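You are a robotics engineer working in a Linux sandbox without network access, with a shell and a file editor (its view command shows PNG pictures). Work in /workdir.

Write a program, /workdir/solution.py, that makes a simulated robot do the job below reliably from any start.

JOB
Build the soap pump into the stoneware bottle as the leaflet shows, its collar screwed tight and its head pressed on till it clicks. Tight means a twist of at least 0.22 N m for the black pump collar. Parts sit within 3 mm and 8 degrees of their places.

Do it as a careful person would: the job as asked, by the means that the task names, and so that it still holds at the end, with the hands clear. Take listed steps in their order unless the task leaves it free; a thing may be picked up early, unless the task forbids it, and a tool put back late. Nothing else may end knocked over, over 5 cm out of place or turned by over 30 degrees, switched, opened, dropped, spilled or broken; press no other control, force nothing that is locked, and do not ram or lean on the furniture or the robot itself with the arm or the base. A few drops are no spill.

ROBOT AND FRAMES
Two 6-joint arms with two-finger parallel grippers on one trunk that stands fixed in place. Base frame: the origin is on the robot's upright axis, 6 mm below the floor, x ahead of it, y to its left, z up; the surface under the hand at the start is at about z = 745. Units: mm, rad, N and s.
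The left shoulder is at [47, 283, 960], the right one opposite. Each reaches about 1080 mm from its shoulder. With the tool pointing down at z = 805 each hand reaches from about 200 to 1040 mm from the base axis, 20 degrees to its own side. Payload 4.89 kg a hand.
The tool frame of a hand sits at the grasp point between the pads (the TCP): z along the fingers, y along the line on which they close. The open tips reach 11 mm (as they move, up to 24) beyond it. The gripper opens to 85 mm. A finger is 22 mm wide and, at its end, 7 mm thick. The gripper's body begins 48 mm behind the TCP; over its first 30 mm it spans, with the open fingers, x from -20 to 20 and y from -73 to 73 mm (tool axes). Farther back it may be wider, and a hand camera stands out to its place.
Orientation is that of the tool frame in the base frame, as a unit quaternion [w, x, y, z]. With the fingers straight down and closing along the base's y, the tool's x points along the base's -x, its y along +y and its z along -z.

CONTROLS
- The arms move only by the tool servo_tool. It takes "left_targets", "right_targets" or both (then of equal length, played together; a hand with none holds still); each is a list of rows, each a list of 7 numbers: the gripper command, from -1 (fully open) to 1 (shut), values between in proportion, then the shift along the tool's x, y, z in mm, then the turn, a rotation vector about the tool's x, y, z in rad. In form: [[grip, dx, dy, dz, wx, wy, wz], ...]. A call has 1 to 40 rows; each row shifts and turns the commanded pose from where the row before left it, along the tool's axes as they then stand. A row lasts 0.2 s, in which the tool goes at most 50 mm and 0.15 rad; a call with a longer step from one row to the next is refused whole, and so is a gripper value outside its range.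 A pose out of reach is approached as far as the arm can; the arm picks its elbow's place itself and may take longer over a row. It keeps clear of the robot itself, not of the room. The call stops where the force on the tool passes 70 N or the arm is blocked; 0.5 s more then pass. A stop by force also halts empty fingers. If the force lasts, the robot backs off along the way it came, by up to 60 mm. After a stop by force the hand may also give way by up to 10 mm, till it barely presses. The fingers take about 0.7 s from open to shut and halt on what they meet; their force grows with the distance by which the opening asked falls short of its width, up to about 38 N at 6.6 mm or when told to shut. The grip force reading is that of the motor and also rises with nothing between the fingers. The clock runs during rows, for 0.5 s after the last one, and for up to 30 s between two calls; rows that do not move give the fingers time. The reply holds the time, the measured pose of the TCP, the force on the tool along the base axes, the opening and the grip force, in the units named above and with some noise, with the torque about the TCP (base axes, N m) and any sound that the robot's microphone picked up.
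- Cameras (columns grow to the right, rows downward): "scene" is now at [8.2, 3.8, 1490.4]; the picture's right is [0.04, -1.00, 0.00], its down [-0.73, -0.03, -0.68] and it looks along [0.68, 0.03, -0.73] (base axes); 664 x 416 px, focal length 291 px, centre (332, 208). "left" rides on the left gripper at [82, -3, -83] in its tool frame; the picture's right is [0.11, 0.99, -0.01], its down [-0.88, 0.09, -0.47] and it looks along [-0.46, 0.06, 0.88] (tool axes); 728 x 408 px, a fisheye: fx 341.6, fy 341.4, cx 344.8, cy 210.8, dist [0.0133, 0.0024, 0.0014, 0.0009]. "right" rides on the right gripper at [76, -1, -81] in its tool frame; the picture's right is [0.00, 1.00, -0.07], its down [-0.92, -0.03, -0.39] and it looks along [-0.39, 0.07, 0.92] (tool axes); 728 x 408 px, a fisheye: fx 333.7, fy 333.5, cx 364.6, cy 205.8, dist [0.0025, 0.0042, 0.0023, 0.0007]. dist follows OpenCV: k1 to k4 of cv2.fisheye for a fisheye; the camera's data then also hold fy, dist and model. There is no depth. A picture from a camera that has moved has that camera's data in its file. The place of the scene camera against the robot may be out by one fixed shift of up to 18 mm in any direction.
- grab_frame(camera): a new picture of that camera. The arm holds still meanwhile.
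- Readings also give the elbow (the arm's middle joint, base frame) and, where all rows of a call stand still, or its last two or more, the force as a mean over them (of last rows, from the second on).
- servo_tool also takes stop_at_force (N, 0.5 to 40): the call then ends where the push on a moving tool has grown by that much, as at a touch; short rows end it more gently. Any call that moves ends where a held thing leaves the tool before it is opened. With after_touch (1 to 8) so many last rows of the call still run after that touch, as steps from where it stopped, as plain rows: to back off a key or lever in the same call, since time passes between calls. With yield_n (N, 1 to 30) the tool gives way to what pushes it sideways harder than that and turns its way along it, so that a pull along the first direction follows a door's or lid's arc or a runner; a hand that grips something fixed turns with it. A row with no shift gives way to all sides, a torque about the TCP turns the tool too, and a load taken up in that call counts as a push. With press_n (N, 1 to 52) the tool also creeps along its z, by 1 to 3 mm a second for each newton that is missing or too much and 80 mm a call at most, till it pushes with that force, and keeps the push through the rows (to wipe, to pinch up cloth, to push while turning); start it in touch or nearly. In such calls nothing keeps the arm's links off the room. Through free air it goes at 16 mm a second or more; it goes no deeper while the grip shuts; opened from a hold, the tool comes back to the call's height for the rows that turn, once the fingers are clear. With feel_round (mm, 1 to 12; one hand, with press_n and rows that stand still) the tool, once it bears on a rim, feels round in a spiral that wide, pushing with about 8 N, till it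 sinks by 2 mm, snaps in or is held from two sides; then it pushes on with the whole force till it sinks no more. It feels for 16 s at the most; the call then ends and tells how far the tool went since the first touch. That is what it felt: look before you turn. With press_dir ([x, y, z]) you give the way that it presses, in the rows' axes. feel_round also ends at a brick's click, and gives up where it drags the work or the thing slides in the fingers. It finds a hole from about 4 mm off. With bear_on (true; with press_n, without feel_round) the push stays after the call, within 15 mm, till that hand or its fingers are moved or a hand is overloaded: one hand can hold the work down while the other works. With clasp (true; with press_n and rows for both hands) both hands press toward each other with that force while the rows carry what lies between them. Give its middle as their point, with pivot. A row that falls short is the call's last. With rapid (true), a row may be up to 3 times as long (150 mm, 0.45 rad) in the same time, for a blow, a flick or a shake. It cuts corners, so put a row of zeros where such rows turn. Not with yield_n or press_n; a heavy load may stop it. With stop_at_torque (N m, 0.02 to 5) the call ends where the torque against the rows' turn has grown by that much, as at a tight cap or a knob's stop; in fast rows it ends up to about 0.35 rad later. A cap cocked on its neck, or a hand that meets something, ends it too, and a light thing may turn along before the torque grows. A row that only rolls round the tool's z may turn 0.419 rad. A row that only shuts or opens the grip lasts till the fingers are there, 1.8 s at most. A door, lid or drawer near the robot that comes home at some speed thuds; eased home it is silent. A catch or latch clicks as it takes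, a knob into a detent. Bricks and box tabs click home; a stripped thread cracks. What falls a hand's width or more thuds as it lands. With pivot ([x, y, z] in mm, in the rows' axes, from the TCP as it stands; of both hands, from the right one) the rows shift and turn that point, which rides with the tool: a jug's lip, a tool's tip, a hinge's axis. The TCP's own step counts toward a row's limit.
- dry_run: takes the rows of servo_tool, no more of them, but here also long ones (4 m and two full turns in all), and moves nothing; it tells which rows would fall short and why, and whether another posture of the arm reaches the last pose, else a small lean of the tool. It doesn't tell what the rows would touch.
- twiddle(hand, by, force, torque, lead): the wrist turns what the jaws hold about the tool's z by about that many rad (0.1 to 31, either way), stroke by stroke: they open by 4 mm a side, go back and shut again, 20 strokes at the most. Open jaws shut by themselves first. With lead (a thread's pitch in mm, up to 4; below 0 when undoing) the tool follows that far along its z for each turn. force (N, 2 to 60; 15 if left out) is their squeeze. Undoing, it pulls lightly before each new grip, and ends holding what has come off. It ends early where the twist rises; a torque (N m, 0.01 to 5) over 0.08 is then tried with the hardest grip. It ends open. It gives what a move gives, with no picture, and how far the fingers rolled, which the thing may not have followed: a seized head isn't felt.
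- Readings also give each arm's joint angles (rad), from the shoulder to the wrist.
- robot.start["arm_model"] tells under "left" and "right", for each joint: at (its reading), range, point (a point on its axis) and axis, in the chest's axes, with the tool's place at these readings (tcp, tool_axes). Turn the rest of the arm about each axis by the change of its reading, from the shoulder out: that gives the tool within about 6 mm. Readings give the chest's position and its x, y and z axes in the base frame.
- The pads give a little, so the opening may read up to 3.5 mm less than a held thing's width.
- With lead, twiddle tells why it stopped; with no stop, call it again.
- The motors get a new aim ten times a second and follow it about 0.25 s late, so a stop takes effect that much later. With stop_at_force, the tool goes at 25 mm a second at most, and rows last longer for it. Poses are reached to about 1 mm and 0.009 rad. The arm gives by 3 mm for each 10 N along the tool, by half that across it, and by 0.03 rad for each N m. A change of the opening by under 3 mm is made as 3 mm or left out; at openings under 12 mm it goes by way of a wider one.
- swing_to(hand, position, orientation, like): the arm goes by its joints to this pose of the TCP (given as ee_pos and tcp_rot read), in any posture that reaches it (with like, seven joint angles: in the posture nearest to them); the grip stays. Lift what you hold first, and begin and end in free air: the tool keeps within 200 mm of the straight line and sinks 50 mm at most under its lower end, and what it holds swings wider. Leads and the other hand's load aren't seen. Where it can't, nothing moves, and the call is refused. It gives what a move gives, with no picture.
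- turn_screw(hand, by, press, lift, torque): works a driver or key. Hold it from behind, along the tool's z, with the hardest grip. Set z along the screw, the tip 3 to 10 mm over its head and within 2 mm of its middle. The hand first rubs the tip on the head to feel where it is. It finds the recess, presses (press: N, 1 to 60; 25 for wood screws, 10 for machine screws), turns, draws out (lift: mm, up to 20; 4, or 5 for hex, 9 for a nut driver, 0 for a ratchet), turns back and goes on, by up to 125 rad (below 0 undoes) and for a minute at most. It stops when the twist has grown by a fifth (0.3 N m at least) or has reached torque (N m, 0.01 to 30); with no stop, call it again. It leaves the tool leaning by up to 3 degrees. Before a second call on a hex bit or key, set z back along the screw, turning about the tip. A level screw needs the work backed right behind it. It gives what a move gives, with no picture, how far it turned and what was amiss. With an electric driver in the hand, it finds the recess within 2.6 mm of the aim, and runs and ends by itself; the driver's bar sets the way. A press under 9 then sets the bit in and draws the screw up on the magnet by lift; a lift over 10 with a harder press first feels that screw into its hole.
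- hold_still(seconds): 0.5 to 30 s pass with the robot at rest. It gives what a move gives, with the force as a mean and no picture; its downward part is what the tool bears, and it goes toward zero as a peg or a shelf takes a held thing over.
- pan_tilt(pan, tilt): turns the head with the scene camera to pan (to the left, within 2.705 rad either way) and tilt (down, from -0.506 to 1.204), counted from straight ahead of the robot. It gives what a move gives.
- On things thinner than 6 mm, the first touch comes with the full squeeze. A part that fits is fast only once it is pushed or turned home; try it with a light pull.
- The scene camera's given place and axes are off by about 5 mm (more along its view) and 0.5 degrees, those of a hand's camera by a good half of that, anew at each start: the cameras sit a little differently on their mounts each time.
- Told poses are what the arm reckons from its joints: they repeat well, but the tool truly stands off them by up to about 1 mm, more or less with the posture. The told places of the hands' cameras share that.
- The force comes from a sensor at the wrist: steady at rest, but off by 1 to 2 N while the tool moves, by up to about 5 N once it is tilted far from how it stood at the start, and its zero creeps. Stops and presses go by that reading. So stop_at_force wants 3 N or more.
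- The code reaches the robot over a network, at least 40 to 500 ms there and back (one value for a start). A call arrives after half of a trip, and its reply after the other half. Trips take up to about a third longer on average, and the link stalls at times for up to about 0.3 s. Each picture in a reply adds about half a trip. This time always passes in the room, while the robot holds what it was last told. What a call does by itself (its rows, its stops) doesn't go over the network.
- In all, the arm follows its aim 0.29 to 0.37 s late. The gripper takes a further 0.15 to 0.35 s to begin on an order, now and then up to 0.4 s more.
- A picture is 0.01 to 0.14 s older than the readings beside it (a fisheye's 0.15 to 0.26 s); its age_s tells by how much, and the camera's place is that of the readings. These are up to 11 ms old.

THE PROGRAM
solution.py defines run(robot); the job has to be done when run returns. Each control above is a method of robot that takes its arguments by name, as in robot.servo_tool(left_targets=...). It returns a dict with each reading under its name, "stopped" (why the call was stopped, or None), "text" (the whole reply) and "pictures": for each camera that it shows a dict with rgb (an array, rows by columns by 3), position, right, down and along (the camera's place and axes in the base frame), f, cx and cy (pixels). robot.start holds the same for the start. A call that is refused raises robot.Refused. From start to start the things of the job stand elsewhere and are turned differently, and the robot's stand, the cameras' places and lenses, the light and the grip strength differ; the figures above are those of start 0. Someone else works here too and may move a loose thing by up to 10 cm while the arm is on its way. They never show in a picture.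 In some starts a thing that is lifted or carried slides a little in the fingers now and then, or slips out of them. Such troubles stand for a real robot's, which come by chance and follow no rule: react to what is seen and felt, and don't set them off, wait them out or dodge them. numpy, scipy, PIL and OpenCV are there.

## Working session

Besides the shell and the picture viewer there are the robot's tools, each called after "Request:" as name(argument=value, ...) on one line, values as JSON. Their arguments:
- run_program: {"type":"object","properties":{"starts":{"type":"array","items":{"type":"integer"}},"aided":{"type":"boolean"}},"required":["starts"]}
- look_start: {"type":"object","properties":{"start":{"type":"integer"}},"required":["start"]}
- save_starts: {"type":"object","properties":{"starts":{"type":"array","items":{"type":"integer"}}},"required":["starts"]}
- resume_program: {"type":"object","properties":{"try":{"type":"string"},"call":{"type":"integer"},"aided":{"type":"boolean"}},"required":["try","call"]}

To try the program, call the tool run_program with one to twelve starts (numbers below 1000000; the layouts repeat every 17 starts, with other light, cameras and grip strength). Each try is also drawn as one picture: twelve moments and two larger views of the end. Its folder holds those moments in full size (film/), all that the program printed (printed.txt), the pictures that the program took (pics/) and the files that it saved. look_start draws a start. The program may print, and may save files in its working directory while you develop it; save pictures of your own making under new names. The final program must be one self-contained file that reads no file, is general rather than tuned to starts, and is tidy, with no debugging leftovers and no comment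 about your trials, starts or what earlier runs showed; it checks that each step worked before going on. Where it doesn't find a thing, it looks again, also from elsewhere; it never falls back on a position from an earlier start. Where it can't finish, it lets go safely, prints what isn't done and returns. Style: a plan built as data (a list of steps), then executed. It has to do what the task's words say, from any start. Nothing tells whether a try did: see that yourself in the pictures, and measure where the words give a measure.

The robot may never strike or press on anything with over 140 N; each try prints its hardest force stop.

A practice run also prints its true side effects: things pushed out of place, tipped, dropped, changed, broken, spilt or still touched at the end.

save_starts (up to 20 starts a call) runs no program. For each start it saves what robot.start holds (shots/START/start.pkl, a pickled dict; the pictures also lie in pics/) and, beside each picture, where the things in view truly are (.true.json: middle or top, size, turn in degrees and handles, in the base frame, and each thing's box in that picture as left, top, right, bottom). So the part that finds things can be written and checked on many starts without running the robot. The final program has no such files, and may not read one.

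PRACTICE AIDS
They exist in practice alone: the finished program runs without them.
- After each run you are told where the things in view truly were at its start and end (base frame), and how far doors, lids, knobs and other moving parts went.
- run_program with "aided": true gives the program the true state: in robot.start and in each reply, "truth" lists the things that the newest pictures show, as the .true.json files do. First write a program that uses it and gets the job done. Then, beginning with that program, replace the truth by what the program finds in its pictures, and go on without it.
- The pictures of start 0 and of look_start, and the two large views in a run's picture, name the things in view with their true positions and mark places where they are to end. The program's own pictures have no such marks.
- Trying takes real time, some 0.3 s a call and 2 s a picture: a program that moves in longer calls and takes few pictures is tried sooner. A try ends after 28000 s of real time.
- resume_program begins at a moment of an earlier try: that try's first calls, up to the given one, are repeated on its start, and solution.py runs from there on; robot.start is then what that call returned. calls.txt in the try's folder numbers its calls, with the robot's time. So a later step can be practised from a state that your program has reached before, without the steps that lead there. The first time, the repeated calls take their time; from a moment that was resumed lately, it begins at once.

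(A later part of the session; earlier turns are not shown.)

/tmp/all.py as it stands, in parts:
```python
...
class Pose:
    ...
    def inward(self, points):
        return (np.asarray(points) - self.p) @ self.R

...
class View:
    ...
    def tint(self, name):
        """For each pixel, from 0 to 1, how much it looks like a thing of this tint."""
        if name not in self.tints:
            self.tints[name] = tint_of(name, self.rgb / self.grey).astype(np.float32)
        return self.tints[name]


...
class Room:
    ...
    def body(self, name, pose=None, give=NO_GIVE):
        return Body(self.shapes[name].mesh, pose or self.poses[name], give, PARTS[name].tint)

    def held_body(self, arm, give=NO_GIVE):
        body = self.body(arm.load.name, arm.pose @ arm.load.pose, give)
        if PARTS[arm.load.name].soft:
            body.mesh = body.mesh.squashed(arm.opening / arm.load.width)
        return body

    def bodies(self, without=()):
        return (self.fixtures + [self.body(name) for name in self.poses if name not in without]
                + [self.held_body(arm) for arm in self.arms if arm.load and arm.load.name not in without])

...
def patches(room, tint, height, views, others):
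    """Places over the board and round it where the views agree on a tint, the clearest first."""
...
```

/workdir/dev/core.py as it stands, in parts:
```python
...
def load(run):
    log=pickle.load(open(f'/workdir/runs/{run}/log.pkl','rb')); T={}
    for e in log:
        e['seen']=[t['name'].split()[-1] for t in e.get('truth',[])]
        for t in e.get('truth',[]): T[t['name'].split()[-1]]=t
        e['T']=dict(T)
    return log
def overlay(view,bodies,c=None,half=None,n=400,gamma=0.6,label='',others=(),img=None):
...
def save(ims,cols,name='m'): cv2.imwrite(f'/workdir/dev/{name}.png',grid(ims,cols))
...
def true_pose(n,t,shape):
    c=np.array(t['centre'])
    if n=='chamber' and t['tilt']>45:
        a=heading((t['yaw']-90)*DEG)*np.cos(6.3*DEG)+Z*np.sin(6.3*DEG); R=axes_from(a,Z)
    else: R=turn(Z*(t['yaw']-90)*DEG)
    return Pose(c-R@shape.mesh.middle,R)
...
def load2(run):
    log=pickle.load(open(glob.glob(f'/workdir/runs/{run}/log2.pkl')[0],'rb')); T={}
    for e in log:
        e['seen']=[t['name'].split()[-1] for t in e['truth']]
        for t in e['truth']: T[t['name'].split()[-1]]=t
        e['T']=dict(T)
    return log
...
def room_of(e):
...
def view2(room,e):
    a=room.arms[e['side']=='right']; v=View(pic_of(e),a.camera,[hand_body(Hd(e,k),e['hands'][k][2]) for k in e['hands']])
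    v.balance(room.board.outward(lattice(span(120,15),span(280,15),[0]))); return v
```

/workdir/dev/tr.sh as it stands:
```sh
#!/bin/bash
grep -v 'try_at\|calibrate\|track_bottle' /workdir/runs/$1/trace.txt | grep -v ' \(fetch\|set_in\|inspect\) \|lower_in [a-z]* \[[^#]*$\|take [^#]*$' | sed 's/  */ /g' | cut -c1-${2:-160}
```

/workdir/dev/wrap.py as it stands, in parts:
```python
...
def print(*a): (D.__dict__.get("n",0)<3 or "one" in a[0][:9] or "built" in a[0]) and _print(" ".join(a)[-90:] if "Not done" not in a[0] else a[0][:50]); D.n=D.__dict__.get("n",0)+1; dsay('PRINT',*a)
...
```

Request:
run_program(starts=[100,101,102,103,104,105,106,107,108,109,110,111], aided=true)

```text
start 100: the program ran to its end; ended at 396 s after 200 calls; force stops 0; side effects: none; picture: runs/027_start100/film.png
truly, at the start (base frame, mm): red neck seal middle [706.0, 56.0, 756.0], turned -57.0 degrees; white pump chamber middle [786.0, 166.0, 761.0], turned 76.0 degrees; steel valve ball middle [723.0, 170.0, 769.0], turned -80.0 degrees; pump spring middle [782.0, 122.0, 764.0], turned 44.0 degrees; blue piston middle [849.0, 3.0, 779.0], turned -84.0 degrees; yellow lock sleeve middle [779.0, -264.0, 759.0], turned 20.0 degrees; black pump collar middle [914.0, -189.0, 765.0], turned -76.0 degrees; black pump head middle [668.0, -20.0, 753.0], turned 167.0 degrees; stoneware bottle middle [784.0, -9.0, 819.0], turned -80.0 degrees
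truly, at the end (base frame, mm): red neck seal middle [783.0, -7.0, 885.0], turned -118.0 degrees; white pump chamber middle [783.0, -7.0, 834.0], turned 44.0 degrees; steel valve ball middle [783.0, -7.0, 851.0], turned -97.0 degrees; pump spring middle [782.0, 122.0, 764.0], turned 44.0 degrees; blue piston middle [849.0, 3.0, 779.0], turned -84.0 degrees; yellow lock sleeve middle [779.0, -264.0, 759.0], turned 20.0 degrees; black pump collar middle [914.0, -189.0, 765.0], turned -76.0 degrees; black pump head middle [668.0, -20.0, 753.0], turned 167.0 degrees
let the ball into the chamber: there is no free place from which to look into the chamber
let the ball into the chamber: there is no free place from which to look into the chamber
let the ball into the chamber: there is no free place from which to look into the chamber
Not done: let the ball into the chamber; set the s
calls 200 pics 46 t 396 real 535 cpu 37

start 101: the program ran to its end; ended at 331 s after 164 calls; force stops 0; side effects: none; picture: runs/027_start101/film.png
truly, at the start (base frame, mm): red neck seal middle [700.0, -94.0, 758.0], turned -120.0 degrees; white pump chamber middle [900.0, -14.0, 763.0], turned 78.0 degrees; pump spring middle [925.0, 153.0, 767.0], turned -3.0 degrees; blue piston middle [820.0, -67.0, 781.0], turned -33.0 degrees; yellow lock sleeve middle [583.0, -173.0, 752.0], turned 33.0 degrees; black pump collar middle [775.0, -166.0, 768.0], turned 165.0 degrees; black pump head middle [749.0, -242.0, 765.0], turned -110.0 degrees; stoneware bottle middle [787.0, -24.0, 819.0], turned -95.0 degrees
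truly, at the end (base frame, mm): red neck seal middle [791.0, -26.0, 883.0], turned -76.0 degrees; white pump chamber middle [791.0, -26.0, 834.0], turned 112.0 degrees; steel valve ball middle [791.0, -26.0, 850.0], turned -151.0 degrees; pump spring middle [925.0, 153.0, 767.0], turned -3.0 degrees; blue piston middle [820.0, -67.0, 781.0], turned -33.0 degrees; yellow lock sleeve middle [583.0, -173.0, 752.0], turned 33.0 degrees; black pump collar middle [775.0, -166.0, 768.0], turned 165.0 degrees; black pump head middle [749.0, -242.0, 765.0], turned -110.0 degrees
let the ball into the chamber: there is no free place from which to look into the chamber
let the ball into the chamber: there is no free place from which to look into the chamber
let the ball into the chamber: there is no free place from which to look into the chamber
Not done: let the ball into the chamber; set the s
calls 164 pics 36 t 331 real 428 cpu 27

start 102: the program ran to its end; ended at 448 s after 230 calls; force stops 0; side effects: none; picture: runs/027_start102/film.png
truly, at the start (base frame, mm): red neck seal middle [553.0, 170.0, 759.0], turned 127.0 degrees; white pump chamber middle [782.0, 125.0, 764.0], turned -93.0 degrees; pump spring middle [849.0, -145.0, 768.0], turned 160.0 degrees; blue piston middle [672.0, 67.0, 783.0], turned 55.0 degrees; yellow lock sleeve middle [607.0, -208.0, 762.0], turned -158.0 degrees; black pump collar middle [828.0, -220.0, 769.0], turned -176.0 degrees; black pump head middle [628.0, -254.0, 766.0], turned -178.0 degrees; stoneware bottle middle [671.0, -102.0, 822.0], turned -81.0 degrees; pump parts board middle [724.0, -94.0, 777.0], turned -81.0 degrees
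truly, at the end (base frame, mm): red neck seal middle [671.0, -104.0, 888.0], turned 83.0 degrees; white pump chamber middle [671.0, -104.0, 837.0], turned 38.0 degrees; pump spring middle [844.0, -142.0, 763.0], turned -94.0 degrees; blue piston middle [672.0, 67.0, 783.0], turned 55.0 degrees; yellow lock sleeve middle [607.0, -209.0, 762.0], turned -158.0 degrees; black pump collar middle [828.0, -220.0, 769.0], turned -176.0 degrees; black pump head middle [628.0, -254.0, 766.0], turned -178.0 degrees; stoneware bottle middle [671.0, -103.0, 822.0], turned -82.0 degrees
set the spring on the ball: the spring has slipped out of the fingers
set the spring on the ball: no hand can get at the spring
set the spring on the ball: no hand can get at the spring
Not done: set the spring on the ball; set the blue
calls 230 pics 57 t 448 real 574 cpu 43

start 103: the program ran to its end; ended at 667 s after 333 calls; force stops 0; side effects: none; picture: runs/027_start103/film.png
truly, at the start (base frame, mm): red neck seal middle [489.0, 158.0, 747.0], turned -124.0 degrees; white pump chamber middle [686.0, 215.0, 752.0], turned 22.0 degrees; steel valve ball middle [542.0, 278.0, 759.0], turned -88.0 degrees; pump spring middle [672.0, -7.0, 755.0], turned 104.0 degrees; blue piston middle [683.0, 29.0, 770.0], turned -47.0 degrees; yellow lock sleeve middle [486.0, -92.0, 745.0], turned 13.0 degrees; black pump collar middle [740.0, -25.0, 756.0], turned -93.0 degrees; black pump head middle [557.0, -159.0, 753.0], turned -26.0 degrees; stoneware bottle middle [578.0, 99.0, 808.0], turned -88.0 degrees; pump parts board middle [630.0, 101.0, 764.0], turned -88.0 degrees
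truly, at the end (base frame, mm): yellow lock sleeve middle [486.0, -92.0, 745.0], turned 14.0 degrees; black pump collar middle [579.0, 96.0, 885.0], turned -47.0 degrees; black pump head middle [557.0, -160.0, 753.0], turned -26.0 degrees; stoneware bottle middle [579.0, 96.0, 808.0], turned -87.0 degrees; pump parts board middle [630.0, 101.0, 764.0], turned -88.0 degrees
screw the collar tight: the collar is not on the bottle
screw the collar tight: the collar is not on the bottle
screw the collar tight: the collar is not on the bottle
Not done: screw the collar tight; slide the yellow
calls 333 pics 73 t 667 real 1033 cpu 55

start 104: the program ran to its end; ended at 906 s after 460 calls; force stops 0; side effects: none; picture: runs/027_start104/film.png
truly, at the start (base frame, mm): red neck seal middle [459.0, -195.0, 753.0], turned -60.0 degrees; white pump chamber middle [759.0, -136.0, 767.0], turned 11.0 degrees; blue piston middle [740.0, 75.0, 786.0], turned -146.0 degrees; yellow lock sleeve middle [539.0, -173.0, 756.0], turned 6.0 degrees; black pump collar middle [662.0, -308.0, 772.0], turned 144.0 degrees; black pump head middle [568.0, -263.0, 769.0], turned 55.0 degrees; stoneware bottle middle [677.0, -66.0, 825.0], turned -102.0 degrees
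truly, at the end (base frame, mm): yellow lock sleeve middle [679.0, -67.0, 919.0], turned 77.0 degrees; black pump collar middle [679.0, -67.0, 896.0], turned -175.0 degrees; black pump head middle [663.0, -63.0, 939.0], turned -102.0 degrees; stoneware bottle middle [679.0, -67.0, 825.0], turned -103.0 degrees
press the head on till it clicks: the head is not home
The pump is built.
calls 460 pics 86 t 906 real 1945 cpu 54

start 105: the program ran to its end; ended at 1041 s after 498 calls; force stops 0; side effects: none; picture: runs/027_start105/film.png
truly, at the start (base frame, mm): red neck seal middle [716.0, -147.0, 752.0], turned -16.0 degrees; white pump chamber middle [957.0, 218.0, 761.0], turned 5.0 degrees; steel valve ball middle [771.0, 180.0, 768.0], turned -87.0 degrees; blue piston middle [916.0, -135.0, 779.0], turned -63.0 degrees; yellow lock sleeve middle [692.0, 20.0, 750.0], turned 5.0 degrees; black pump collar middle [908.0, -213.0, 765.0], turned -89.0 degrees; black pump head middle [786.0, -251.0, 762.0], turned -13.0 degrees; stoneware bottle middle [809.0, -4.0, 818.0], turned -87.0 degrees
truly, at the end (base frame, mm): red neck seal middle [809.0, -3.0, 884.0], turned 51.0 degrees; white pump chamber middle [952.0, 157.0, 760.0], turned -89.0 degrees; steel valve ball middle [771.0, 180.0, 768.0], turned -87.0 degrees; pump spring middle [976.0, -128.0, 764.0], turned 101.0 degrees; blue piston middle [916.0, -135.0, 779.0], turned -63.0 degrees; yellow lock sleeve middle [692.0, 20.0, 750.0], turned 5.0 degrees; black pump collar middle [908.0, -213.0, 765.0], turned -89.0 degrees; black pump head middle [786.0, -251.0, 762.0], turned -13.0 degrees
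lower the white chamber through the seal: the chamber has slipped out of the fingers
r the white chamber through the seal: from close by, what looked like the chamber does not
lower the white chamber through the seal: not found: the chamber
Not done: lower the white chamber through the seal
calls 498 pics 146 t 1041 real 977 cpu 100

start 106: the program ran to its end; ended at 783 s after 459 calls; force stops 0; side effects: none; picture: runs/027_start106/film.png
truly, at the start (base frame, mm): red neck seal middle [453.0, 28.0, 754.0], turned -150.0 degrees; white pump chamber middle [653.0, 9.0, 768.0], turned 131.0 degrees; steel valve ball middle [539.0, 202.0, 775.0], turned -87.0 degrees; pump spring middle [704.0, -47.0, 772.0], turned -153.0 degrees; blue piston middle [593.0, 81.0, 786.0], turned -63.0 degrees; yellow lock sleeve middle [499.0, 195.0, 766.0], turned 148.0 degrees; black pump collar middle [753.0, 46.0, 772.0], turned 112.0 degrees; black pump head middle [521.0, -174.0, 769.0], turned -155.0 degrees; stoneware bottle middle [578.0, 24.0, 824.0], turned -87.0 degrees; pump parts board middle [630.0, 27.0, 781.0], turned -87.0 degrees; pump leaflet middle [891.0, 52.0, 882.0], turned -85.0 degrees
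truly, at the end (base frame, mm): yellow lock sleeve middle [581.0, 26.0, 914.0], turned 99.0 degrees; black pump collar middle [581.0, 26.0, 892.0], turned -43.0 degrees; black pump head middle [564.0, 25.0, 933.0], turned -87.0 degrees; stoneware bottle middle [581.0, 26.0, 824.0], turned -87.0 degrees; pump parts board middle [630.0, 27.0, 781.0], turned -87.0 degrees
The pump is built.
calls 459 pics 90 t 783 real 1648 cpu 54

start 107: the program ran to its end; ended at 736 s after 433 calls; force stops 0; side effects: none; picture: runs/027_start107/film.png
truly, at the start (base frame, mm): red neck seal middle [572.0, -138.0, 760.0], turned -76.0 degrees; white pump chamber middle [821.0, 80.0, 764.0], turned -64.0 degrees; steel valve ball middle [638.0, 110.0, 772.0], turned -98.0 degrees; pump spring middle [650.0, -202.0, 768.0], turned -143.0 degrees; blue piston middle [747.0, 139.0, 783.0], turned 43.0 degrees; yellow lock sleeve middle [505.0, -160.0, 754.0], turned 74.0 degrees; black pump collar middle [806.0, -159.0, 769.0], turned 84.0 degrees; black pump head middle [533.0, -297.0, 766.0], turned -174.0 degrees; stoneware bottle middle [642.0, -77.0, 822.0], turned -98.0 degrees; pump parts board middle [695.0, -84.0, 778.0], turned -98.0 degrees
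truly, at the end (base frame, mm): yellow lock sleeve middle [644.0, -77.0, 914.0], turned 119.0 degrees; black pump collar middle [643.0, -77.0, 892.0], turned -164.0 degrees; black pump head middle [627.0, -75.0, 934.0], turned -97.0 degrees; stoneware bottle middle [643.0, -77.0, 822.0], turned -97.0 degrees
The pump is built.
calls 433 pics 84 t 736 real 1479 cpu 57

start 108: the program ran to its end; ended at 999 s after 535 calls; force stops 0; side effects: none; picture: runs/027_start108/film.png
truly, at the start (base frame, mm): red neck seal middle [505.0, 26.0, 755.0], turned 117.0 degrees; white pump chamber middle [644.0, -2.0, 760.0], turned -48.0 degrees; steel valve ball middle [527.0, 204.0, 768.0], turned -88.0 degrees; pump spring middle [597.0, -152.0, 764.0], turned -163.0 degrees; blue piston middle [698.0, 157.0, 779.0], turned 130.0 degrees; yellow lock sleeve middle [441.0, -106.0, 749.0], turned 114.0 degrees; black pump collar middle [689.0, -174.0, 765.0], turned 152.0 degrees; black pump head middle [359.0, -140.0, 753.0], turned 51.0 degrees; stoneware bottle middle [565.0, 16.0, 819.0], turned -88.0 degrees; pump parts board middle [620.0, 18.0, 773.0], turned -88.0 degrees
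truly, at the end (base frame, mm): yellow lock sleeve middle [566.0, 14.0, 914.0], turned 171.0 degrees; black pump collar middle [566.0, 14.0, 891.0], turned -7.0 degrees; black pump head middle [549.0, 13.0, 934.0], turned -88.0 degrees; stoneware bottle middle [566.0, 14.0, 819.0], turned -89.0 degrees; pump parts board middle [620.0, 18.0, 773.0], turned -88.0 degrees
The pump is built.
calls 535 pics 110 t 998 real 1810 cpu 96

start 109: the program ran to its end; ended at 644 s after 315 calls; force stops 0; side effects: none; picture: runs/027_start109/film.png
truly, at the start (base frame, mm): red neck seal middle [806.0, 236.0, 747.0], turned -11.0 degrees; white pump chamber middle [935.0, 10.0, 752.0], turned -22.0 degrees; pump spring middle [775.0, 61.0, 755.0], turned 156.0 degrees; blue piston middle [826.0, 126.0, 769.0], turned 41.0 degrees; yellow lock sleeve middle [670.0, -325.0, 749.0], turned 129.0 degrees; black pump collar middle [864.0, -219.0, 756.0], turned -85.0 degrees; black pump head middle [665.0, -189.0, 753.0], turned -158.0 degrees; stoneware bottle middle [766.0, -50.0, 807.0], turned -103.0 degrees; pump parts board middle [816.0, -61.0, 764.0], turned -103.0 degrees
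truly, at the end (base frame, mm): red neck seal middle [755.0, -55.0, 871.0], turned 140.0 degrees; white pump chamber middle [756.0, -55.0, 822.0], turned 163.0 degrees; steel valve ball middle [756.0, -55.0, 839.0], turned -118.0 degrees; pump spring middle [775.0, 61.0, 755.0], turned 156.0 degrees; blue piston middle [826.0, 126.0, 769.0], turned 41.0 degrees; yellow lock sleeve middle [670.0, -325.0, 749.0], turned 129.0 degrees; black pump collar middle [864.0, -219.0, 756.0], turned -85.0 degrees; black pump head middle [665.0, -189.0, 753.0], turned -158.0 degrees
set the red seal into the neck: the seal does not sit in the fingers as it should
press the seal home: the seal is not home
press the seal home: the seal is not home
Not done: let the ball into the chamber; set the s
calls 315 pics 68 t 644 real 769 cpu 43

start 110: the program ran to its end; ended at 1120 s after 508 calls; force stops 0; side effects: none; picture: runs/027_start110/film.png
truly, at the start (base frame, mm): red neck seal middle [716.0, -4.0, 756.0], turned -47.0 degrees; white pump chamber middle [914.0, 36.0, 761.0], turned 14.0 degrees; pump spring middle [769.0, -179.0, 764.0], turned 88.0 degrees; blue piston middle [813.0, -131.0, 779.0], turned -30.0 degrees; yellow lock sleeve middle [680.0, -144.0, 758.0], turned -92.0 degrees; black pump collar middle [838.0, -51.0, 765.0], turned -71.0 degrees; black pump head middle [643.0, -272.0, 762.0], turned -138.0 degrees; stoneware bottle middle [759.0, -85.0, 817.0], turned -104.0 degrees
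truly, at the end (base frame, mm): yellow lock sleeve middle [761.0, -84.0, 909.0], turned -27.0 degrees; black pump collar middle [760.0, -84.0, 887.0], turned 43.0 degrees; black pump head middle [744.0, -80.0, 929.0], turned -103.0 degrees
set the red seal into the neck: the fingers did not close on the seal
let the ball into the chamber: there is no free place from which to look into the chamber
The pump is built.
calls 508 pics 103 t 1120 real 2048 cpu 73

start 111: the program ran to its end; ended at 2105 s after 1039 calls; force stops 0; side effects: none; picture: runs/027_start111/film.png
truly, at the start (base frame, mm): red neck seal middle [602.0, 226.0, 748.0], turned -108.0 degrees; white pump chamber middle [802.0, 233.0, 753.0], turned -90.0 degrees; pump spring middle [822.0, 159.0, 757.0], turned -99.0 degrees; blue piston middle [875.0, -111.0, 771.0], turned -165.0 degrees; yellow lock sleeve middle [592.0, -99.0, 743.0], turned -66.0 degrees; black pump collar middle [798.0, 15.0, 758.0], turned 122.0 degrees; black pump head middle [673.0, -37.0, 755.0], turned -55.0 degrees; stoneware bottle middle [709.0, 37.0, 809.0], turned -77.0 degrees
truly, at the end (base frame, mm): red neck seal middle [709.0, 37.0, 873.0], turned -169.0 degrees; white pump chamber middle [802.0, 233.0, 753.0], turned -90.0 degrees; steel valve ball middle [640.0, 206.0, 761.0], turned -77.0 degrees; pump spring middle [822.0, 159.0, 757.0], turned -99.0 degrees; blue piston middle [875.0, -111.0, 771.0], turned -165.0 degrees; yellow lock sleeve middle [592.0, -99.0, 743.0], turned -66.0 degrees; black pump collar middle [798.0, 15.0, 758.0], turned 122.0 degrees; black pump head middle [673.0, -37.0, 755.0], turned -55.0 degrees; stoneware bottle middle [709.0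, 37.0, 809.0], turned -77.0 degrees
lower the white chamber through the seal: the chamber does not stay in its place
lower the white chamber through the seal: the chamber does not stay in its place
lower the white chamber through the seal: the chamber does not stay in its place
Not done: lower the white chamber through the seal
calls 1039 pics 280 t 2105 real 1781 cpu 131
```

```bash
cd /workdir; for s in 100 101 102 103 104 105 106 107 108 109 110 111; do echo "== $s"; grep -h 'light_in_bore\|left the tool\|SOUND\|> False m' runs/027_start$s/trace.txt | grep -v screw_stroke | sed 's/  */ /g' | cut -c1-140 | head -9; done
```

```text
== 100
 59 114 200 STOP 6 (left hand): the held thing left the tool []
 98 181 283 lower_in left [0. 0. 0.] #26 -> False m0.27 rel [-0.5 -0.8] h 51.9 tilt 0.3 [-0.2 -0.3 0.7]
 112 199 318 lower_in left [0. 0. 0.] #30 -> False m0.28 rel [-0.1 -1. ] h 55.4 tilt 0.3 [ 0.2 -2. 0.6]
 126 217 354 lower_in left [ 0.6 -1.1 0. ] #34 -> False m0.26 rel [ 1.5 -0.2] h 52.3 tilt 0.5 [-0.1 -2. 0.9]
== 101
 60 103 169 STOP 6 (right hand): the held thing left the tool []
== 102
 60 113 196 STOP 6 (left hand): the held thing left the tool []
 187 354 483 light_in_bore #47 -> (0.30 0.03) m0.34 
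 197 380 510 STOP 11 (right hand): the held thing left the tool [('right', array([ 849.6, -145.3, 834.1]))]
 197 380 510 SOUND heard: thud
== 103
 60 107 189 STOP 6 (left hand): the held thing left the tool []
 135 237 358 light_in_bore #34 -> (0.33 0.03) m0.48 
 166 294 423 light_in_bore #40 -> (0.16 0.12) m0.55 
== 104
 60 115 191 STOP 6 (right hand): the held thing left the tool []
 136 262 382 light_in_bore #34 -> (0.32 0.05) m0.46 
 167 323 450 light_in_bore #40 -> (0.19 0.13) m0.49 
 429 832 1767 SOUND heard: snap
== 105
 74 163 234 STOP 7 (left hand): the held thing left the tool [('left', array([958.3, 158.3, 823. ]))]
== 106
 70 109 188 STOP 3 (left hand): the held thing left the tool []
 149 242 351 light_in_bore #40 -> (0.24 0.06) m0.48 
 181 299 421 light_in_bore #46 -> (0.19 0.12) m0.52 
 449 763 1628 SOUND heard: snap
== 107
 59 102 187 STOP 6 (right hand): the held thing left the tool []
 141 232 358 light_in_bore #36 -> (0.38 0.04) m0.42 
 173 290 430 light_in_bore #42 -> (0.22 0.20) m0.41 
 423 718 1459 SOUND heard: snap
== 108
 127 257 386 STOP 3 (left hand): the held thing left the tool []
 244 483 633 light_in_bore #60 -> (0.23 0.05) m0.44 
 275 539 695 light_in_bore #66 -> (0.16 0.10) m0.48 
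 525 979 1791 SOUND heard: snap
== 109
 27 50 78 track seal #9 -> False m0.02 | err [ 4.7 53.1 -0.2] tilt 0/0
 142 286 372 STOP 6 (left hand): the held thing left the tool []
 160 328 418 STOP 6 (left hand): the held thing left the tool []
 178 369 462 STOP 3 (left hand): the held thing left the tool []
 221 445 564 lower_in right [0. 0. 0.] #50 -> False m0.35 rel [-0. -0.1] h 52.0 tilt 0.4 [1.6 0.3 0.8]
 240 467 608 lower_in right [0. 0. 0.] #56 -> False m0.33 rel [-0.7 -0. ] h 51.8 tilt 0.2 [1.1 0. 0.2]
== 110
 37 91 142 track seal #10 -> False m0.00 | err [-56.3 25.9 -0.8] tilt 0/0
 232 536 636 light_in_bore #55 -> (0.39 0.04) m0.34 
 261 599 707 light_in_bore #61 -> (0.18 0.16) m0.35 
 498 1097 2028 SOUND heard: snap
== 111
 59 108 201 STOP 3 (left hand): the held thing left the tool []
 70 126 217 track chamber #18 -> False m0.12 | err [-0.4 0.7 0.2] tilt 84/84
 103 195 279 track chamber #27 -> False m0.18 | err [0.1 0.1 0.2] tilt 84/84
 136 263 344 track chamber #36 -> False m0.20 | err [0. 0.1 0.2] tilt 84/84
 169 331 405 track chamber #45 -> False m0.17 | err [0. 0.1 0.2] tilt 84/84
 202 398 463 track chamber #54 -> False m0.17 | err [0. 0.1 0.2] tilt 84/84
 237 470 530 track chamber #63 -> False m0.18 | err [0. 0.1 0.3] tilt 84/84
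 270 538 583 track chamber #72 -> False m0.14 | err [-0.1 0. 0.2] tilt 84/84
 303 605 637 track chamber #81 -> False m0.15 | err [-0.1 -0. 0.2] tilt 84/84
```

```bash
cd /workdir && dev/tr.sh 027_start109 150 | sed -n '2,3p;12,48p'; echo; dev/tr.sh 027_start110 150 | sed -n '4p;12,22p'; echo; dev/tr.sh 027_start111 150 | grep chamber | head -8
```

```text
 23 29 36 spot bottle #8 -> P[765.7 -49.5 742.2] tilt 0.0 az 167 m0.08 | err [-0.4 0.5 0.7] tilt 0/0 yaw -0.2
 23 29 37 spot collar #8 -> P[ 863.3 -219.2 742.1] tilt 0.0 az -7 m0.53 | err [-0.7 -0.2 0.5] tilt 0/0
 23 29 59 install seal
 27 50 78 track seal #9 -> False m0.02 | err [ 4.7 53.1 -0.2] tilt 0/0
 27 50 78 search (seal) [807.7 237.1 742.2]
 39 73 101 spot seal #12 -> P[803. 184.8 742.1] tilt 0.0 az 20 m0.62 | err [ 0. 0.8 -0.2] tilt 0/0
 53 102 132 spot seal #16 -> P[803.5 185. 742.1] tilt 0.0 az -2 m0.51 | err [ 0.5 1. -0.2] tilt 0/0
 57 111 144 track seal #17 -> True m0.78 | err [ 0.9 0.2 -0.2] tilt 0/0
 61 119 155 take left seal w34 lean 0 pad [ 0. 0. -4.] #17 -> None m0.78 opening 15.6
 67 134 181 track_load left #19 -> 0.14 m0.16 inhand [ 0.7 0.6 28.4] rel [-1.2 0.9] h 154.0 tilt 2.3 | err [0.4 0.8 0.4] tilt 2/1
 67 134 181 PRINT set the red seal into the neck: the seal does not sit in the fingers as it should
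 67 134 181 clear_hands 
 69 139 189 put_down left
 72 156 216 STOP 21 (left hand): force 
 76 166 226 install seal
 76 166 226 search (seal) [773.2 194.5 750.1]
 91 192 249 spot seal #23 -> P[770.9 193.1 742.1] tilt 0.0 az 10 m0.63 | err [-0.1 0.1 -0.2] tilt 0/0
 105 221 274 spot seal #27 -> P[771.2 193.3 742.1] tilt 0.0 az -0 m0.51 | err [ 0.2 0.3 -0.2] tilt 0/0
 109 230 282 track seal #28 -> True m0.77 | err [ 0.5 0.1 -0.2] tilt 0/0
 113 238 291 take left seal w34 lean 0 pad [ 0. 0. -4.] #28 -> None m0.77 opening 15.6
 119 251 315 track_load left #30 -> 0.28 m0.29 inhand [ 2.9 0.6 28.8] rel [-1.7 2.2] h 153.1 tilt 1.2 | err [-0.1 3.1 0.6] tilt 1/0
 124 256 323 track_load left #32 -> 0.29 m0.28 inhand [ 3.7 -0.1 29.6] rel [-0.7 -0.2] h 142.6 tilt 0.6 | err [-1.2 3. -0.4] tilt 1/1
 127 261 335 STOP 3 (left hand): force 
 128 262 338 lower_in left [0. 0. 0.] #32 -> True m0.28 rel [-0.3 -0.3] h 136.6 tilt 0.2 [ 0.7 -0.1 0.3]
 134 269 348 spot_on_bottle seal #34 -> P[765.7 -48.7 875. ] tilt 0.0 az 170 m0.42 rel [0. 0.] h 139.5 tilt 0.0 | err [-0.3 3.3 3.6] tilt 0/16
 134 269 348 press_home seal 20 (25 48)
 139 279 358 STOP 8 (left hand): force 
 142 286 372 STOP 6 (left hand): the held thing left the tool []
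 148 292 379 spot_on_bottle seal #36 -> P[766.9 -49.9 874.2] tilt 0.0 az 168 m0.49 rel [0. 0.] h 138.7 tilt 0.0 | err [-0.1 2.1 2.9] tilt 0/10
 148 292 379 PRINT press the seal home: the seal is not home
 148 292 379 clear_hands 
 152 304 388 press_home seal 20 (25 48)
 157 321 402 STOP 7 (left hand): force 
 160 328 418 STOP 6 (left hand): the held thing left the tool []
 166 334 424 spot_on_bottle seal #38 -> P[767. -50.3 873.4] tilt 0.0 az 168 m0.52 rel [0. 0.] h 137.9 tilt 0.0 | err [0. 1.7 2.1] tilt 0/8
 166 334 424 PRINT press the seal home: the seal is not home
 166 334 424 clear_hands 
 170 346 433 press_home seal 20 (25 48)
 175 362 446 STOP 7 (left hand): force 

 23 40 56 spot seal #8 -> P[715.6 -3.7 750.5] tilt 0.0 az 14 m0.63 | err [-0.4 0.3 -0.8] tilt 0/0
 23 40 92 install seal
 27 64 117 track seal #9 -> True m0.72 | err [-0.3 -0.1 -0.8] tilt 0/0
 30 73 125 PRINT set the red seal into the neck: the fingers did not close on the seal
 30 73 125 clear_hands 
 33 82 132 install seal
 37 91 142 track seal #10 -> False m0.00 | err [-56.3 25.9 -0.8] tilt 0/0
 37 91 142 search (seal) [715.7 -4.1 750.5]
 52 122 169 spot seal #14 -> P[771.8 -29.6 750.5] tilt 0.0 az 9 m0.64 | err [-0.2 0.4 -0.8] tilt 0/0
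 66 154 195 spot seal #18 -> P[771.9 -29.6 750.5] tilt 0.0 az -23 m0.59 | err [-0.1 0.4 -0.8] tilt 0/0
 70 167 207 track seal #19 -> True m0.73 | err [-0. -0.5 -0.8] tilt 0/0
 74 177 218 take left seal w35 lean 12 pad [-0. 0. -4.] #19 -> None m0.73 opening 16.0

 23 30 67 spot chamber #8 -> P[865.3 233.5 746.1] tilt 83.6 az -90 m0.55 | err [-0.4 0.7 0.2] tilt 84/84
 65 114 208 install chamber
 70 126 217 track chamber #18 -> False m0.12 | err [-0.4 0.7 0.2] tilt 84/84
 70 126 217 search (chamber) [865.3 233.5 746.1]
 85 157 245 spot chamber #22 -> P[865.8 232.4 746.1] tilt 83.6 az -91 m0.69 | err [0.1 0. 0.2] tilt 84/84
 99 188 272 spot chamber #26 -> P[865.8 232.5 746.1] tilt 83.6 az -91 m0.63 | err [0.1 0.1 0.2] tilt 84/84
 103 195 279 track chamber #27 -> False m0.18 | err [0.1 0.1 0.2] tilt 84/84
 103 195 279 search (chamber) [865.8 232.5 746.1]
```

```bash
cd /workdir/dev && cat > v.py <<'E'
# v.py run:idx:name[:half][:t]  overlay of a part as the program had it at the next picture; t = tint image
from core import *
ims=[]
for arg in sys.argv[1:]:
    run,i,n,*r=arg.split(':'); log=load2('*_start'+run if '_' not in run else run) ; i=int(i); e=log[i]; room=room_of(e if e['poses'] else log[9]); v=view2(room,e)
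    a=[a for a in room.arms if a.load and a.load.name==n]
    b=room.held_body(a[0]) if a else room.body(n,room.poses.get(n) or true_pose(n,e['T'][n],room.shapes[n]))
    half=float(r[0]) if r and r[0] else b.mesh.radius*1.6
    ims.append(overlay(v,[b],None,half,380,.7,arg,others=room.bodies(without=[n]),img=v.tint(b.tint) if 't' in r else None))
save(ims,4)
E
sed -i "s|glob.glob(f'/workdir/runs/{run}/log2.pkl')\[0\]|sorted(glob.glob(f'/workdir/runs/{run}/log2.pkl'))[-1]|" core.py; ./tr.sh 027_start103 150 | grep -A9 'screw_collar' | head -12;  ./tr.sh 027_start105 150 | grep chamber | sed -n '2,16p'; python v.py 109:18:seal 109:19:seal 109:29:seal 109:30:seal 111:18:chamber:90 111:18:chamber:90:t 103:55:collar:60 103:56:collar:60
```

```text
 224 397 572 screw_collar 
 224 397 572 steady_bottle 
 238 431 635 spot_on_bottle collar #57 -> None m0.26 
 238 431 635 PRINT screw the collar tight: the collar is not on the bottle
 238 431 635 clear_hands 
 243 448 656 screw_collar 
 243 448 656 steady_bottle 
 256 475 714 spot_on_bottle collar #60 -> None m0.22 
 256 475 714 PRINT screw the collar tight: the collar is not on the bottle
 256 475 714 clear_hands 
 261 492 734 screw_collar 
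 261 492 734 steady_bottle 
 64 137 212 install chamber
 69 150 222 track chamber #18 -> True m0.78 | err [ 0.1 0.8 -0.9] tilt 84/84
 73 160 230 take left chamber w33 lean 70 pad [ 0. -0. -5.] #18 -> None m0.78 opening 32.9
 74 163 234 PRINT lower the white chamber through the seal: the chamber has slipped out of the fingers
 77 171 240 install chamber
 77 171 240 search (chamber) [966.3 161.2 944.9]
 93 206 271 spot chamber #22 -> None m0.12 
 119 261 320 spot chamber #30 -> P[1016.7 159.6 752.8] tilt 83.6 az -88 m0.53 | err [-0.7 0.4 0.1] tilt 84/83
 130 290 346 spot chamber #33 -> None m0.18 
 130 290 346 PRINT lower the white chamber through the seal: from close by, what looked like the chamber does not
 130 290 346 install chamber
 130 290 346 search (chamber) [951.3 157.4 760.1]
 144 323 376 spot chamber #37 -> None m0.06 
 170 377 424 spot chamber #45 -> None m0.12 
 190 417 461 spot chamber #51 -> None m0.15 
```

View /workdir/dev/m.png

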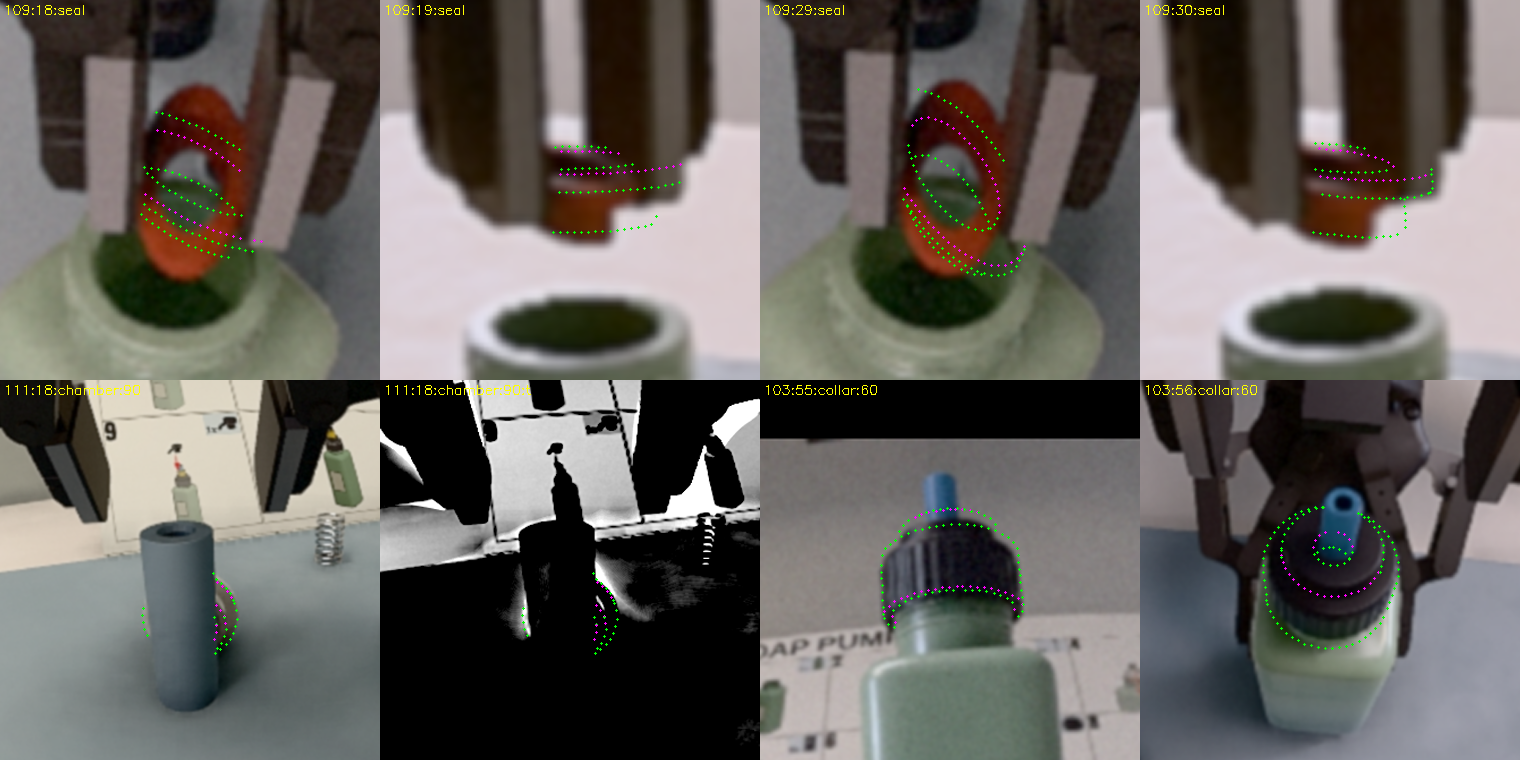

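```bash
cd /workdir/dev && ./tr.sh 027_start102 150 | grep spring | sed -n '3,10p';  python - <<'E'
from core import *
log=load2('027_start105')
for a,b in ((19,23),(31,34),(34,38)):
    room=room_of(log[b-1]); views=[view2(room,e) for e in log[a:b]]; room.poses.pop('chamber',0); others=room.bodies(without=['chamber'])
    print(room.board.inward(patches(room,'white',12,views,others)[:9])[:,:2].round().tolist(), room.board.inward(log[b-1]['T']['chamber']['centre']))
print(load2('027_start102')[-1]['T']['spring'])
E
python v.py 105:31:chamber:110 105:31:chamber:110:t 105:20:chamber:130 105:20:chamber:130:t 102:53:spring:35 102:54:spring:35 102:55:spring:35 102:56:spring:35
```

```text
 192 368 494 track spring #48 -> True m0.53 | err [ 1.1 -0.1 -0.3] tilt 0/0
 196 377 506 take right spring w16 lean 0 pad [ 0. 0. -5.] #48 -> None m0.53 opening 16.3
 197 380 510 PRINT set the spring on the ball: the spring has slipped out of the fingers
 200 388 516 install spring
 200 388 516 search (spring) [ 782.6 -129.9 966.9]
 216 418 544 spot spring #52 -> P[ 858. -142.8 761.8] tilt 90.0 az -94 m0.56 | err [ 0.2 0. -1.2] tilt 90/90
 230 448 573 spot spring #56 -> P[674.3 61.8 761.8] tilt 90.0 az -167 m0.54 | err [-172.8 217.2 -1.2] tilt 90/90
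 230 448 574 PRINT set the spring on the ball: no hand can get at the spring
[[68.0, 156.0], [-84.0, 312.0], [64.0, 320.0], [24.0, 316.0], [148.0, 236.0], [-148.0, 124.0], [144.0, 312.0], [-160.0, 164.0], [168.0, -356.0]] [ 97.95 153.63  10.15]
[[68.0, 156.0], [68.0, 316.0], [-144.0, 104.0], [148.0, 272.0], [-100.0, 316.0], [-144.0, 4.0], [-196.0, 28.0], [148.0, 200.0], [92.0, -296.0]] [ 97.95 153.63  10.15]
[[76.0, 156.0], [-156.0, 200.0], [-100.0, 316.0], [52.0, 320.0], [144.0, 312.0], [152.0, 236.0], [-152.0, -36.0], [80.0, -360.0], [84.0, -308.0]] [ 97.95 153.63  10.15]
{'name': 'pump spring', 'centre': [844.0, -142.0, 763.0], 'size': [16.0, 16.0, 27.0], 'yaw': -94.0, 'tilt': 90, 'foot_top_z': [754.0, 771.0]}
```

View /workdir/dev/m.png

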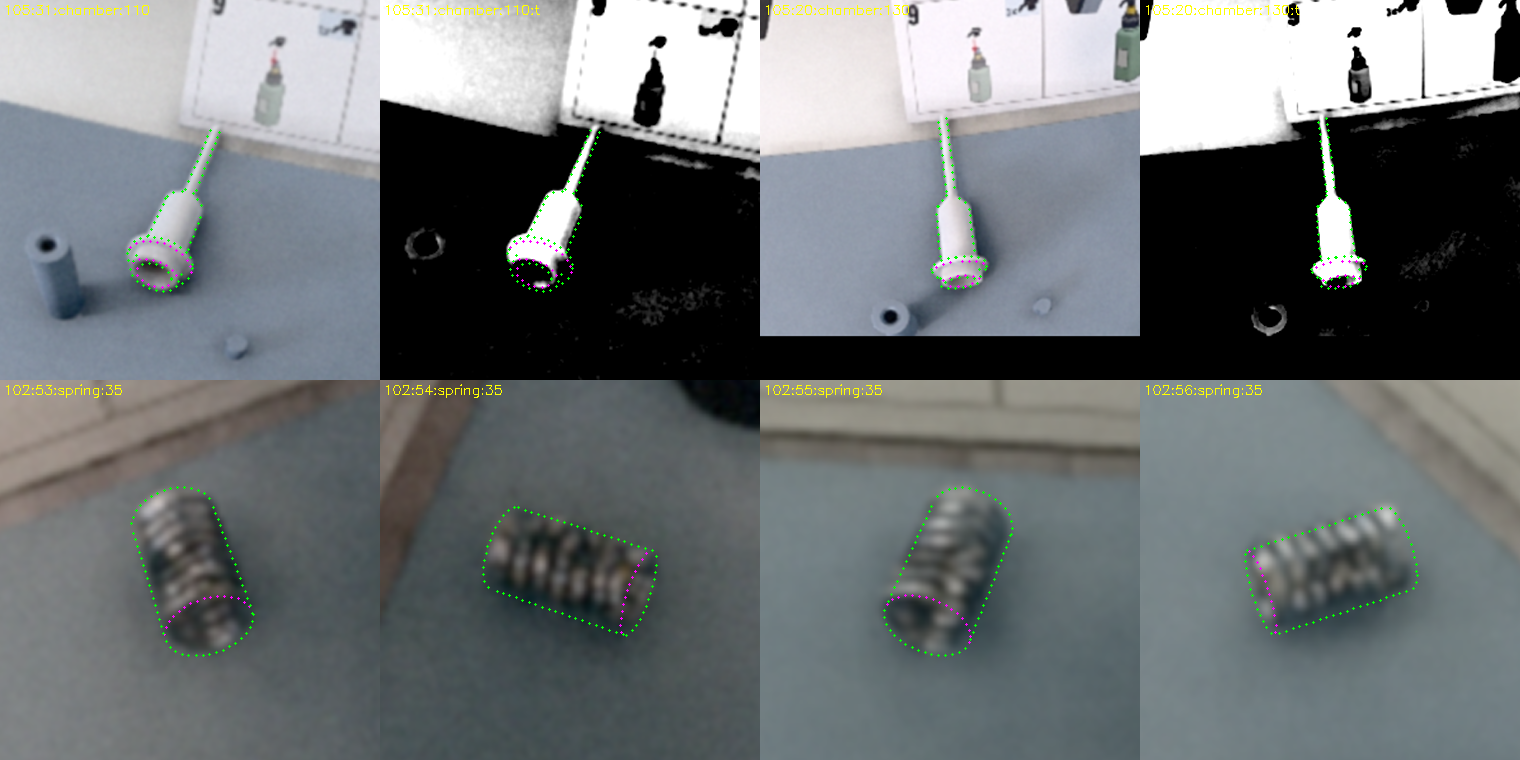

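```bash
cd /workdir/dev && ./tr.sh 027_start100 150 | sed -n '/install chamber/,/install ball/p' | cut -d' ' -f4- | sed 's/inhand//; s/left //' | head -32; ./tr.sh 027_start104 150 | sed -n '/install head/,$p' | cut -d' ' -f2,4- | head -24; ./tr.sh 027_start109 150 | grep 'spot_on_bottle seal' | tail -2
```

```text
206 install chamber
216 track chamber #18 -> True m0.81 | err [-0.5 0.8 0.5] tilt 84/83
225 take chamber w33 lean 70 pad [ 0. -0. -5.] #18 -> None m0.81 opening 33.3
241 track_load #20 -> 0.27 m0.27  [117.4 0.7 59.1] rel [0. 0.4] h 155.8 tilt 0.2 | err [ 0.4 0.7 -0.3] tilt 0/0
248 track_load #22 -> 0.27 m0.27  [117. 0.7 60.3] rel [ 0. -0.1] h 145.7 tilt 0.4 | err [ 0.7 0.1 -0.2] tilt 0/0
254 track_load #24 -> 0.26 m0.27  [116.8 0.6 60.4] rel [ 0. -0.3] h 145.7 tilt 0.5 | err [ 0.7 -0. -0.2] tilt 0/0
266 track_load #26 -> 0.30 m0.27  [115.1 0.1 62.7] rel [ 0.2 -2.4] h 73.9 tilt 0.7 | err [ 1.6 -2.3 1.2] tilt 1/0
280 STOP 16 (hand): force 
283 lower_in [0. 0. 0.] #26 -> False m0.27 rel [-0.5 -0.8] h 51.9 tilt 0.3 [-0.2 -0.3 0.7]
291 track_load #28 -> 0.30 m0.30  [114.2 -0.1 63.3] rel [ 1.2 -2.7] h 74.3 tilt 0.1 | err [ 1.8 -2.5 0.6] tilt 0/1
300 track_load #30 -> 0.28 m0.28  [114.4 0.2 63. ] rel [0.6 0.7] h 73.2 tilt 0.6 | err [ 2.2 -2.8 1.5] tilt 1/1
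314 STOP 14 (hand): force 
318 lower_in [0. 0. 0.] #30 -> False m0.28 rel [-0.1 -1. ] h 55.4 tilt 0.3 [ 0.2 -2. 0.6]
329 track_load #32 -> 0.28 m0.26  [114.2 0.2 64. ] rel [ 0.6 -1.4] h 73.1 tilt 1.6 | err [ 1.7 -2.7 1.4] tilt 2/0
336 track_load #34 -> 0.27 m0.26  [114.1 -0. 63.7] rel [-1.3 0.7] h 73.6 tilt 0.5 | err [ 1.7 -2.4 0.9] tilt 0/1
350 STOP 16 (hand): force 
354 lower_in [ 0.6 -1.1 0. ] #34 -> False m0.26 rel [ 1.5 -0.2] h 52.3 tilt 0.5 [-0.1 -2. 0.9]
364 track_load #36 -> 0.29 m0.29  [113.9 0. 63.7] rel [ 1.8 -0.8] h 73.7 tilt 0.5 | err [ 1.8 -3.3 1. ] tilt 1/1
371 track_load #38 -> 0.25 m0.26  [113.5 0.8 65.3] rel [ 0.3 -2.3] h 73.4 tilt 1.1 | err [ 2.3 -3.3 0.7] tilt 1/1
391 lower_in [-0.6 1.1 -0. ] #38 -> True m0.26 rel [-0.3 -0.4] h 30.5 tilt 0.1 [ 0.1 -1.9 1.2]
400 spot_on_bottle chamber #40 -> P[783.3 -7.8 767.5] tilt 0.0 az -171 m0.27 rel [0. 0.] h 16.6 tilt 0.0 | err [ 0.3 -0.8 -0.1] tilt 0/0
400 press_home chamber 14 (20 40)
400 install ball
394 1582 install head
399 1592 track head #75 -> True m0.52 | err [ 1.3 -0. -1.8] tilt 0/0 yaw -0.5
403 1605 take right head w29 lean 0 pad [ 0. 0. -6.] #75 -> None m0.52 opening 29.5
409 1647 track_load right #77 -> 0.60 m0.60 inhand [-0. 0.1 35.8] rel [-2.1 2. ] h 208.3 tilt 1.1 yaw -0.1 | err [ 1.3 -0.4 0.6] tilt 1/0 yaw -0.
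414 1677 track_load right #79 -> 0.58 m0.58 inhand [ 0. -0.1 35.6] rel [0.1 0.4] h 195.1 tilt 0.2 yaw -0.3 | err [1.3 0.2 0.2] tilt 0/1 yaw 0.1
417 1720 lower_in right [-0. 0. 0.] #79 -> True m0.58 rel [0.2 0.5] h 178.8 tilt 0.1 yaw 0.1 [-0.9 0.7 15. ]
423 1734 spot_on_bottle head #81 -> P[679.6 -66.5 931.8] tilt 0.0 az 168 m0.66 rel [0.2 0.4] h 178.3 tilt 0.0 yaw 0.1 | err [ 0.2 0.1 -0.3] tilt 
423 1734 press_home head 0 (22 32 42 52 52)
428 1749 STOP 7 (right hand): force 
429 1767 SOUND heard: snap
435 1780 spot_on_bottle head #83 -> P[679.5 -66.9 928.3] tilt 0.0 az 168 m0.65 rel [0.5 0. ] h 174.8 tilt 0.0 yaw -0.2 | err [ 0.1 -0.3 0.2] tilt
435 1780 PRINT press the head on till it clicks: the head is not home
435 1780 clear_hands 
439 1788 press_home head 0 (22 32 42 52 52)
445 1806 STOP 8 (left hand): force 
456 1937 spot_on_bottle head #85 -> P[679.5 -65.6 927.1] tilt 0.0 az 168 m0.62 rel [0.5 0.3] h 173.5 tilt 0.0 yaw 0.6 | err [ 0.1 0.8 -0.1] tilt 
456 1937 turn_nozzle 
456 1937 clear_hands 
460 1945 PRINT The pump is built.
 166 334 424 spot_on_bottle seal #38 -> P[767. -50.3 873.4] tilt 0.0 az 168 m0.52 rel [0. 0.] h 137.9 tilt 0.0 | err [0. 1.7 2.1] tilt 0/8
 184 375 471 spot_on_bottle seal #40 -> P[767.5 -50.5 866.7] tilt 0.0 az 168 m0.65 rel [0. 0.] h 130.8 tilt 0.0 | err [0.5 0.5 0.3] tilt 0/0
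```

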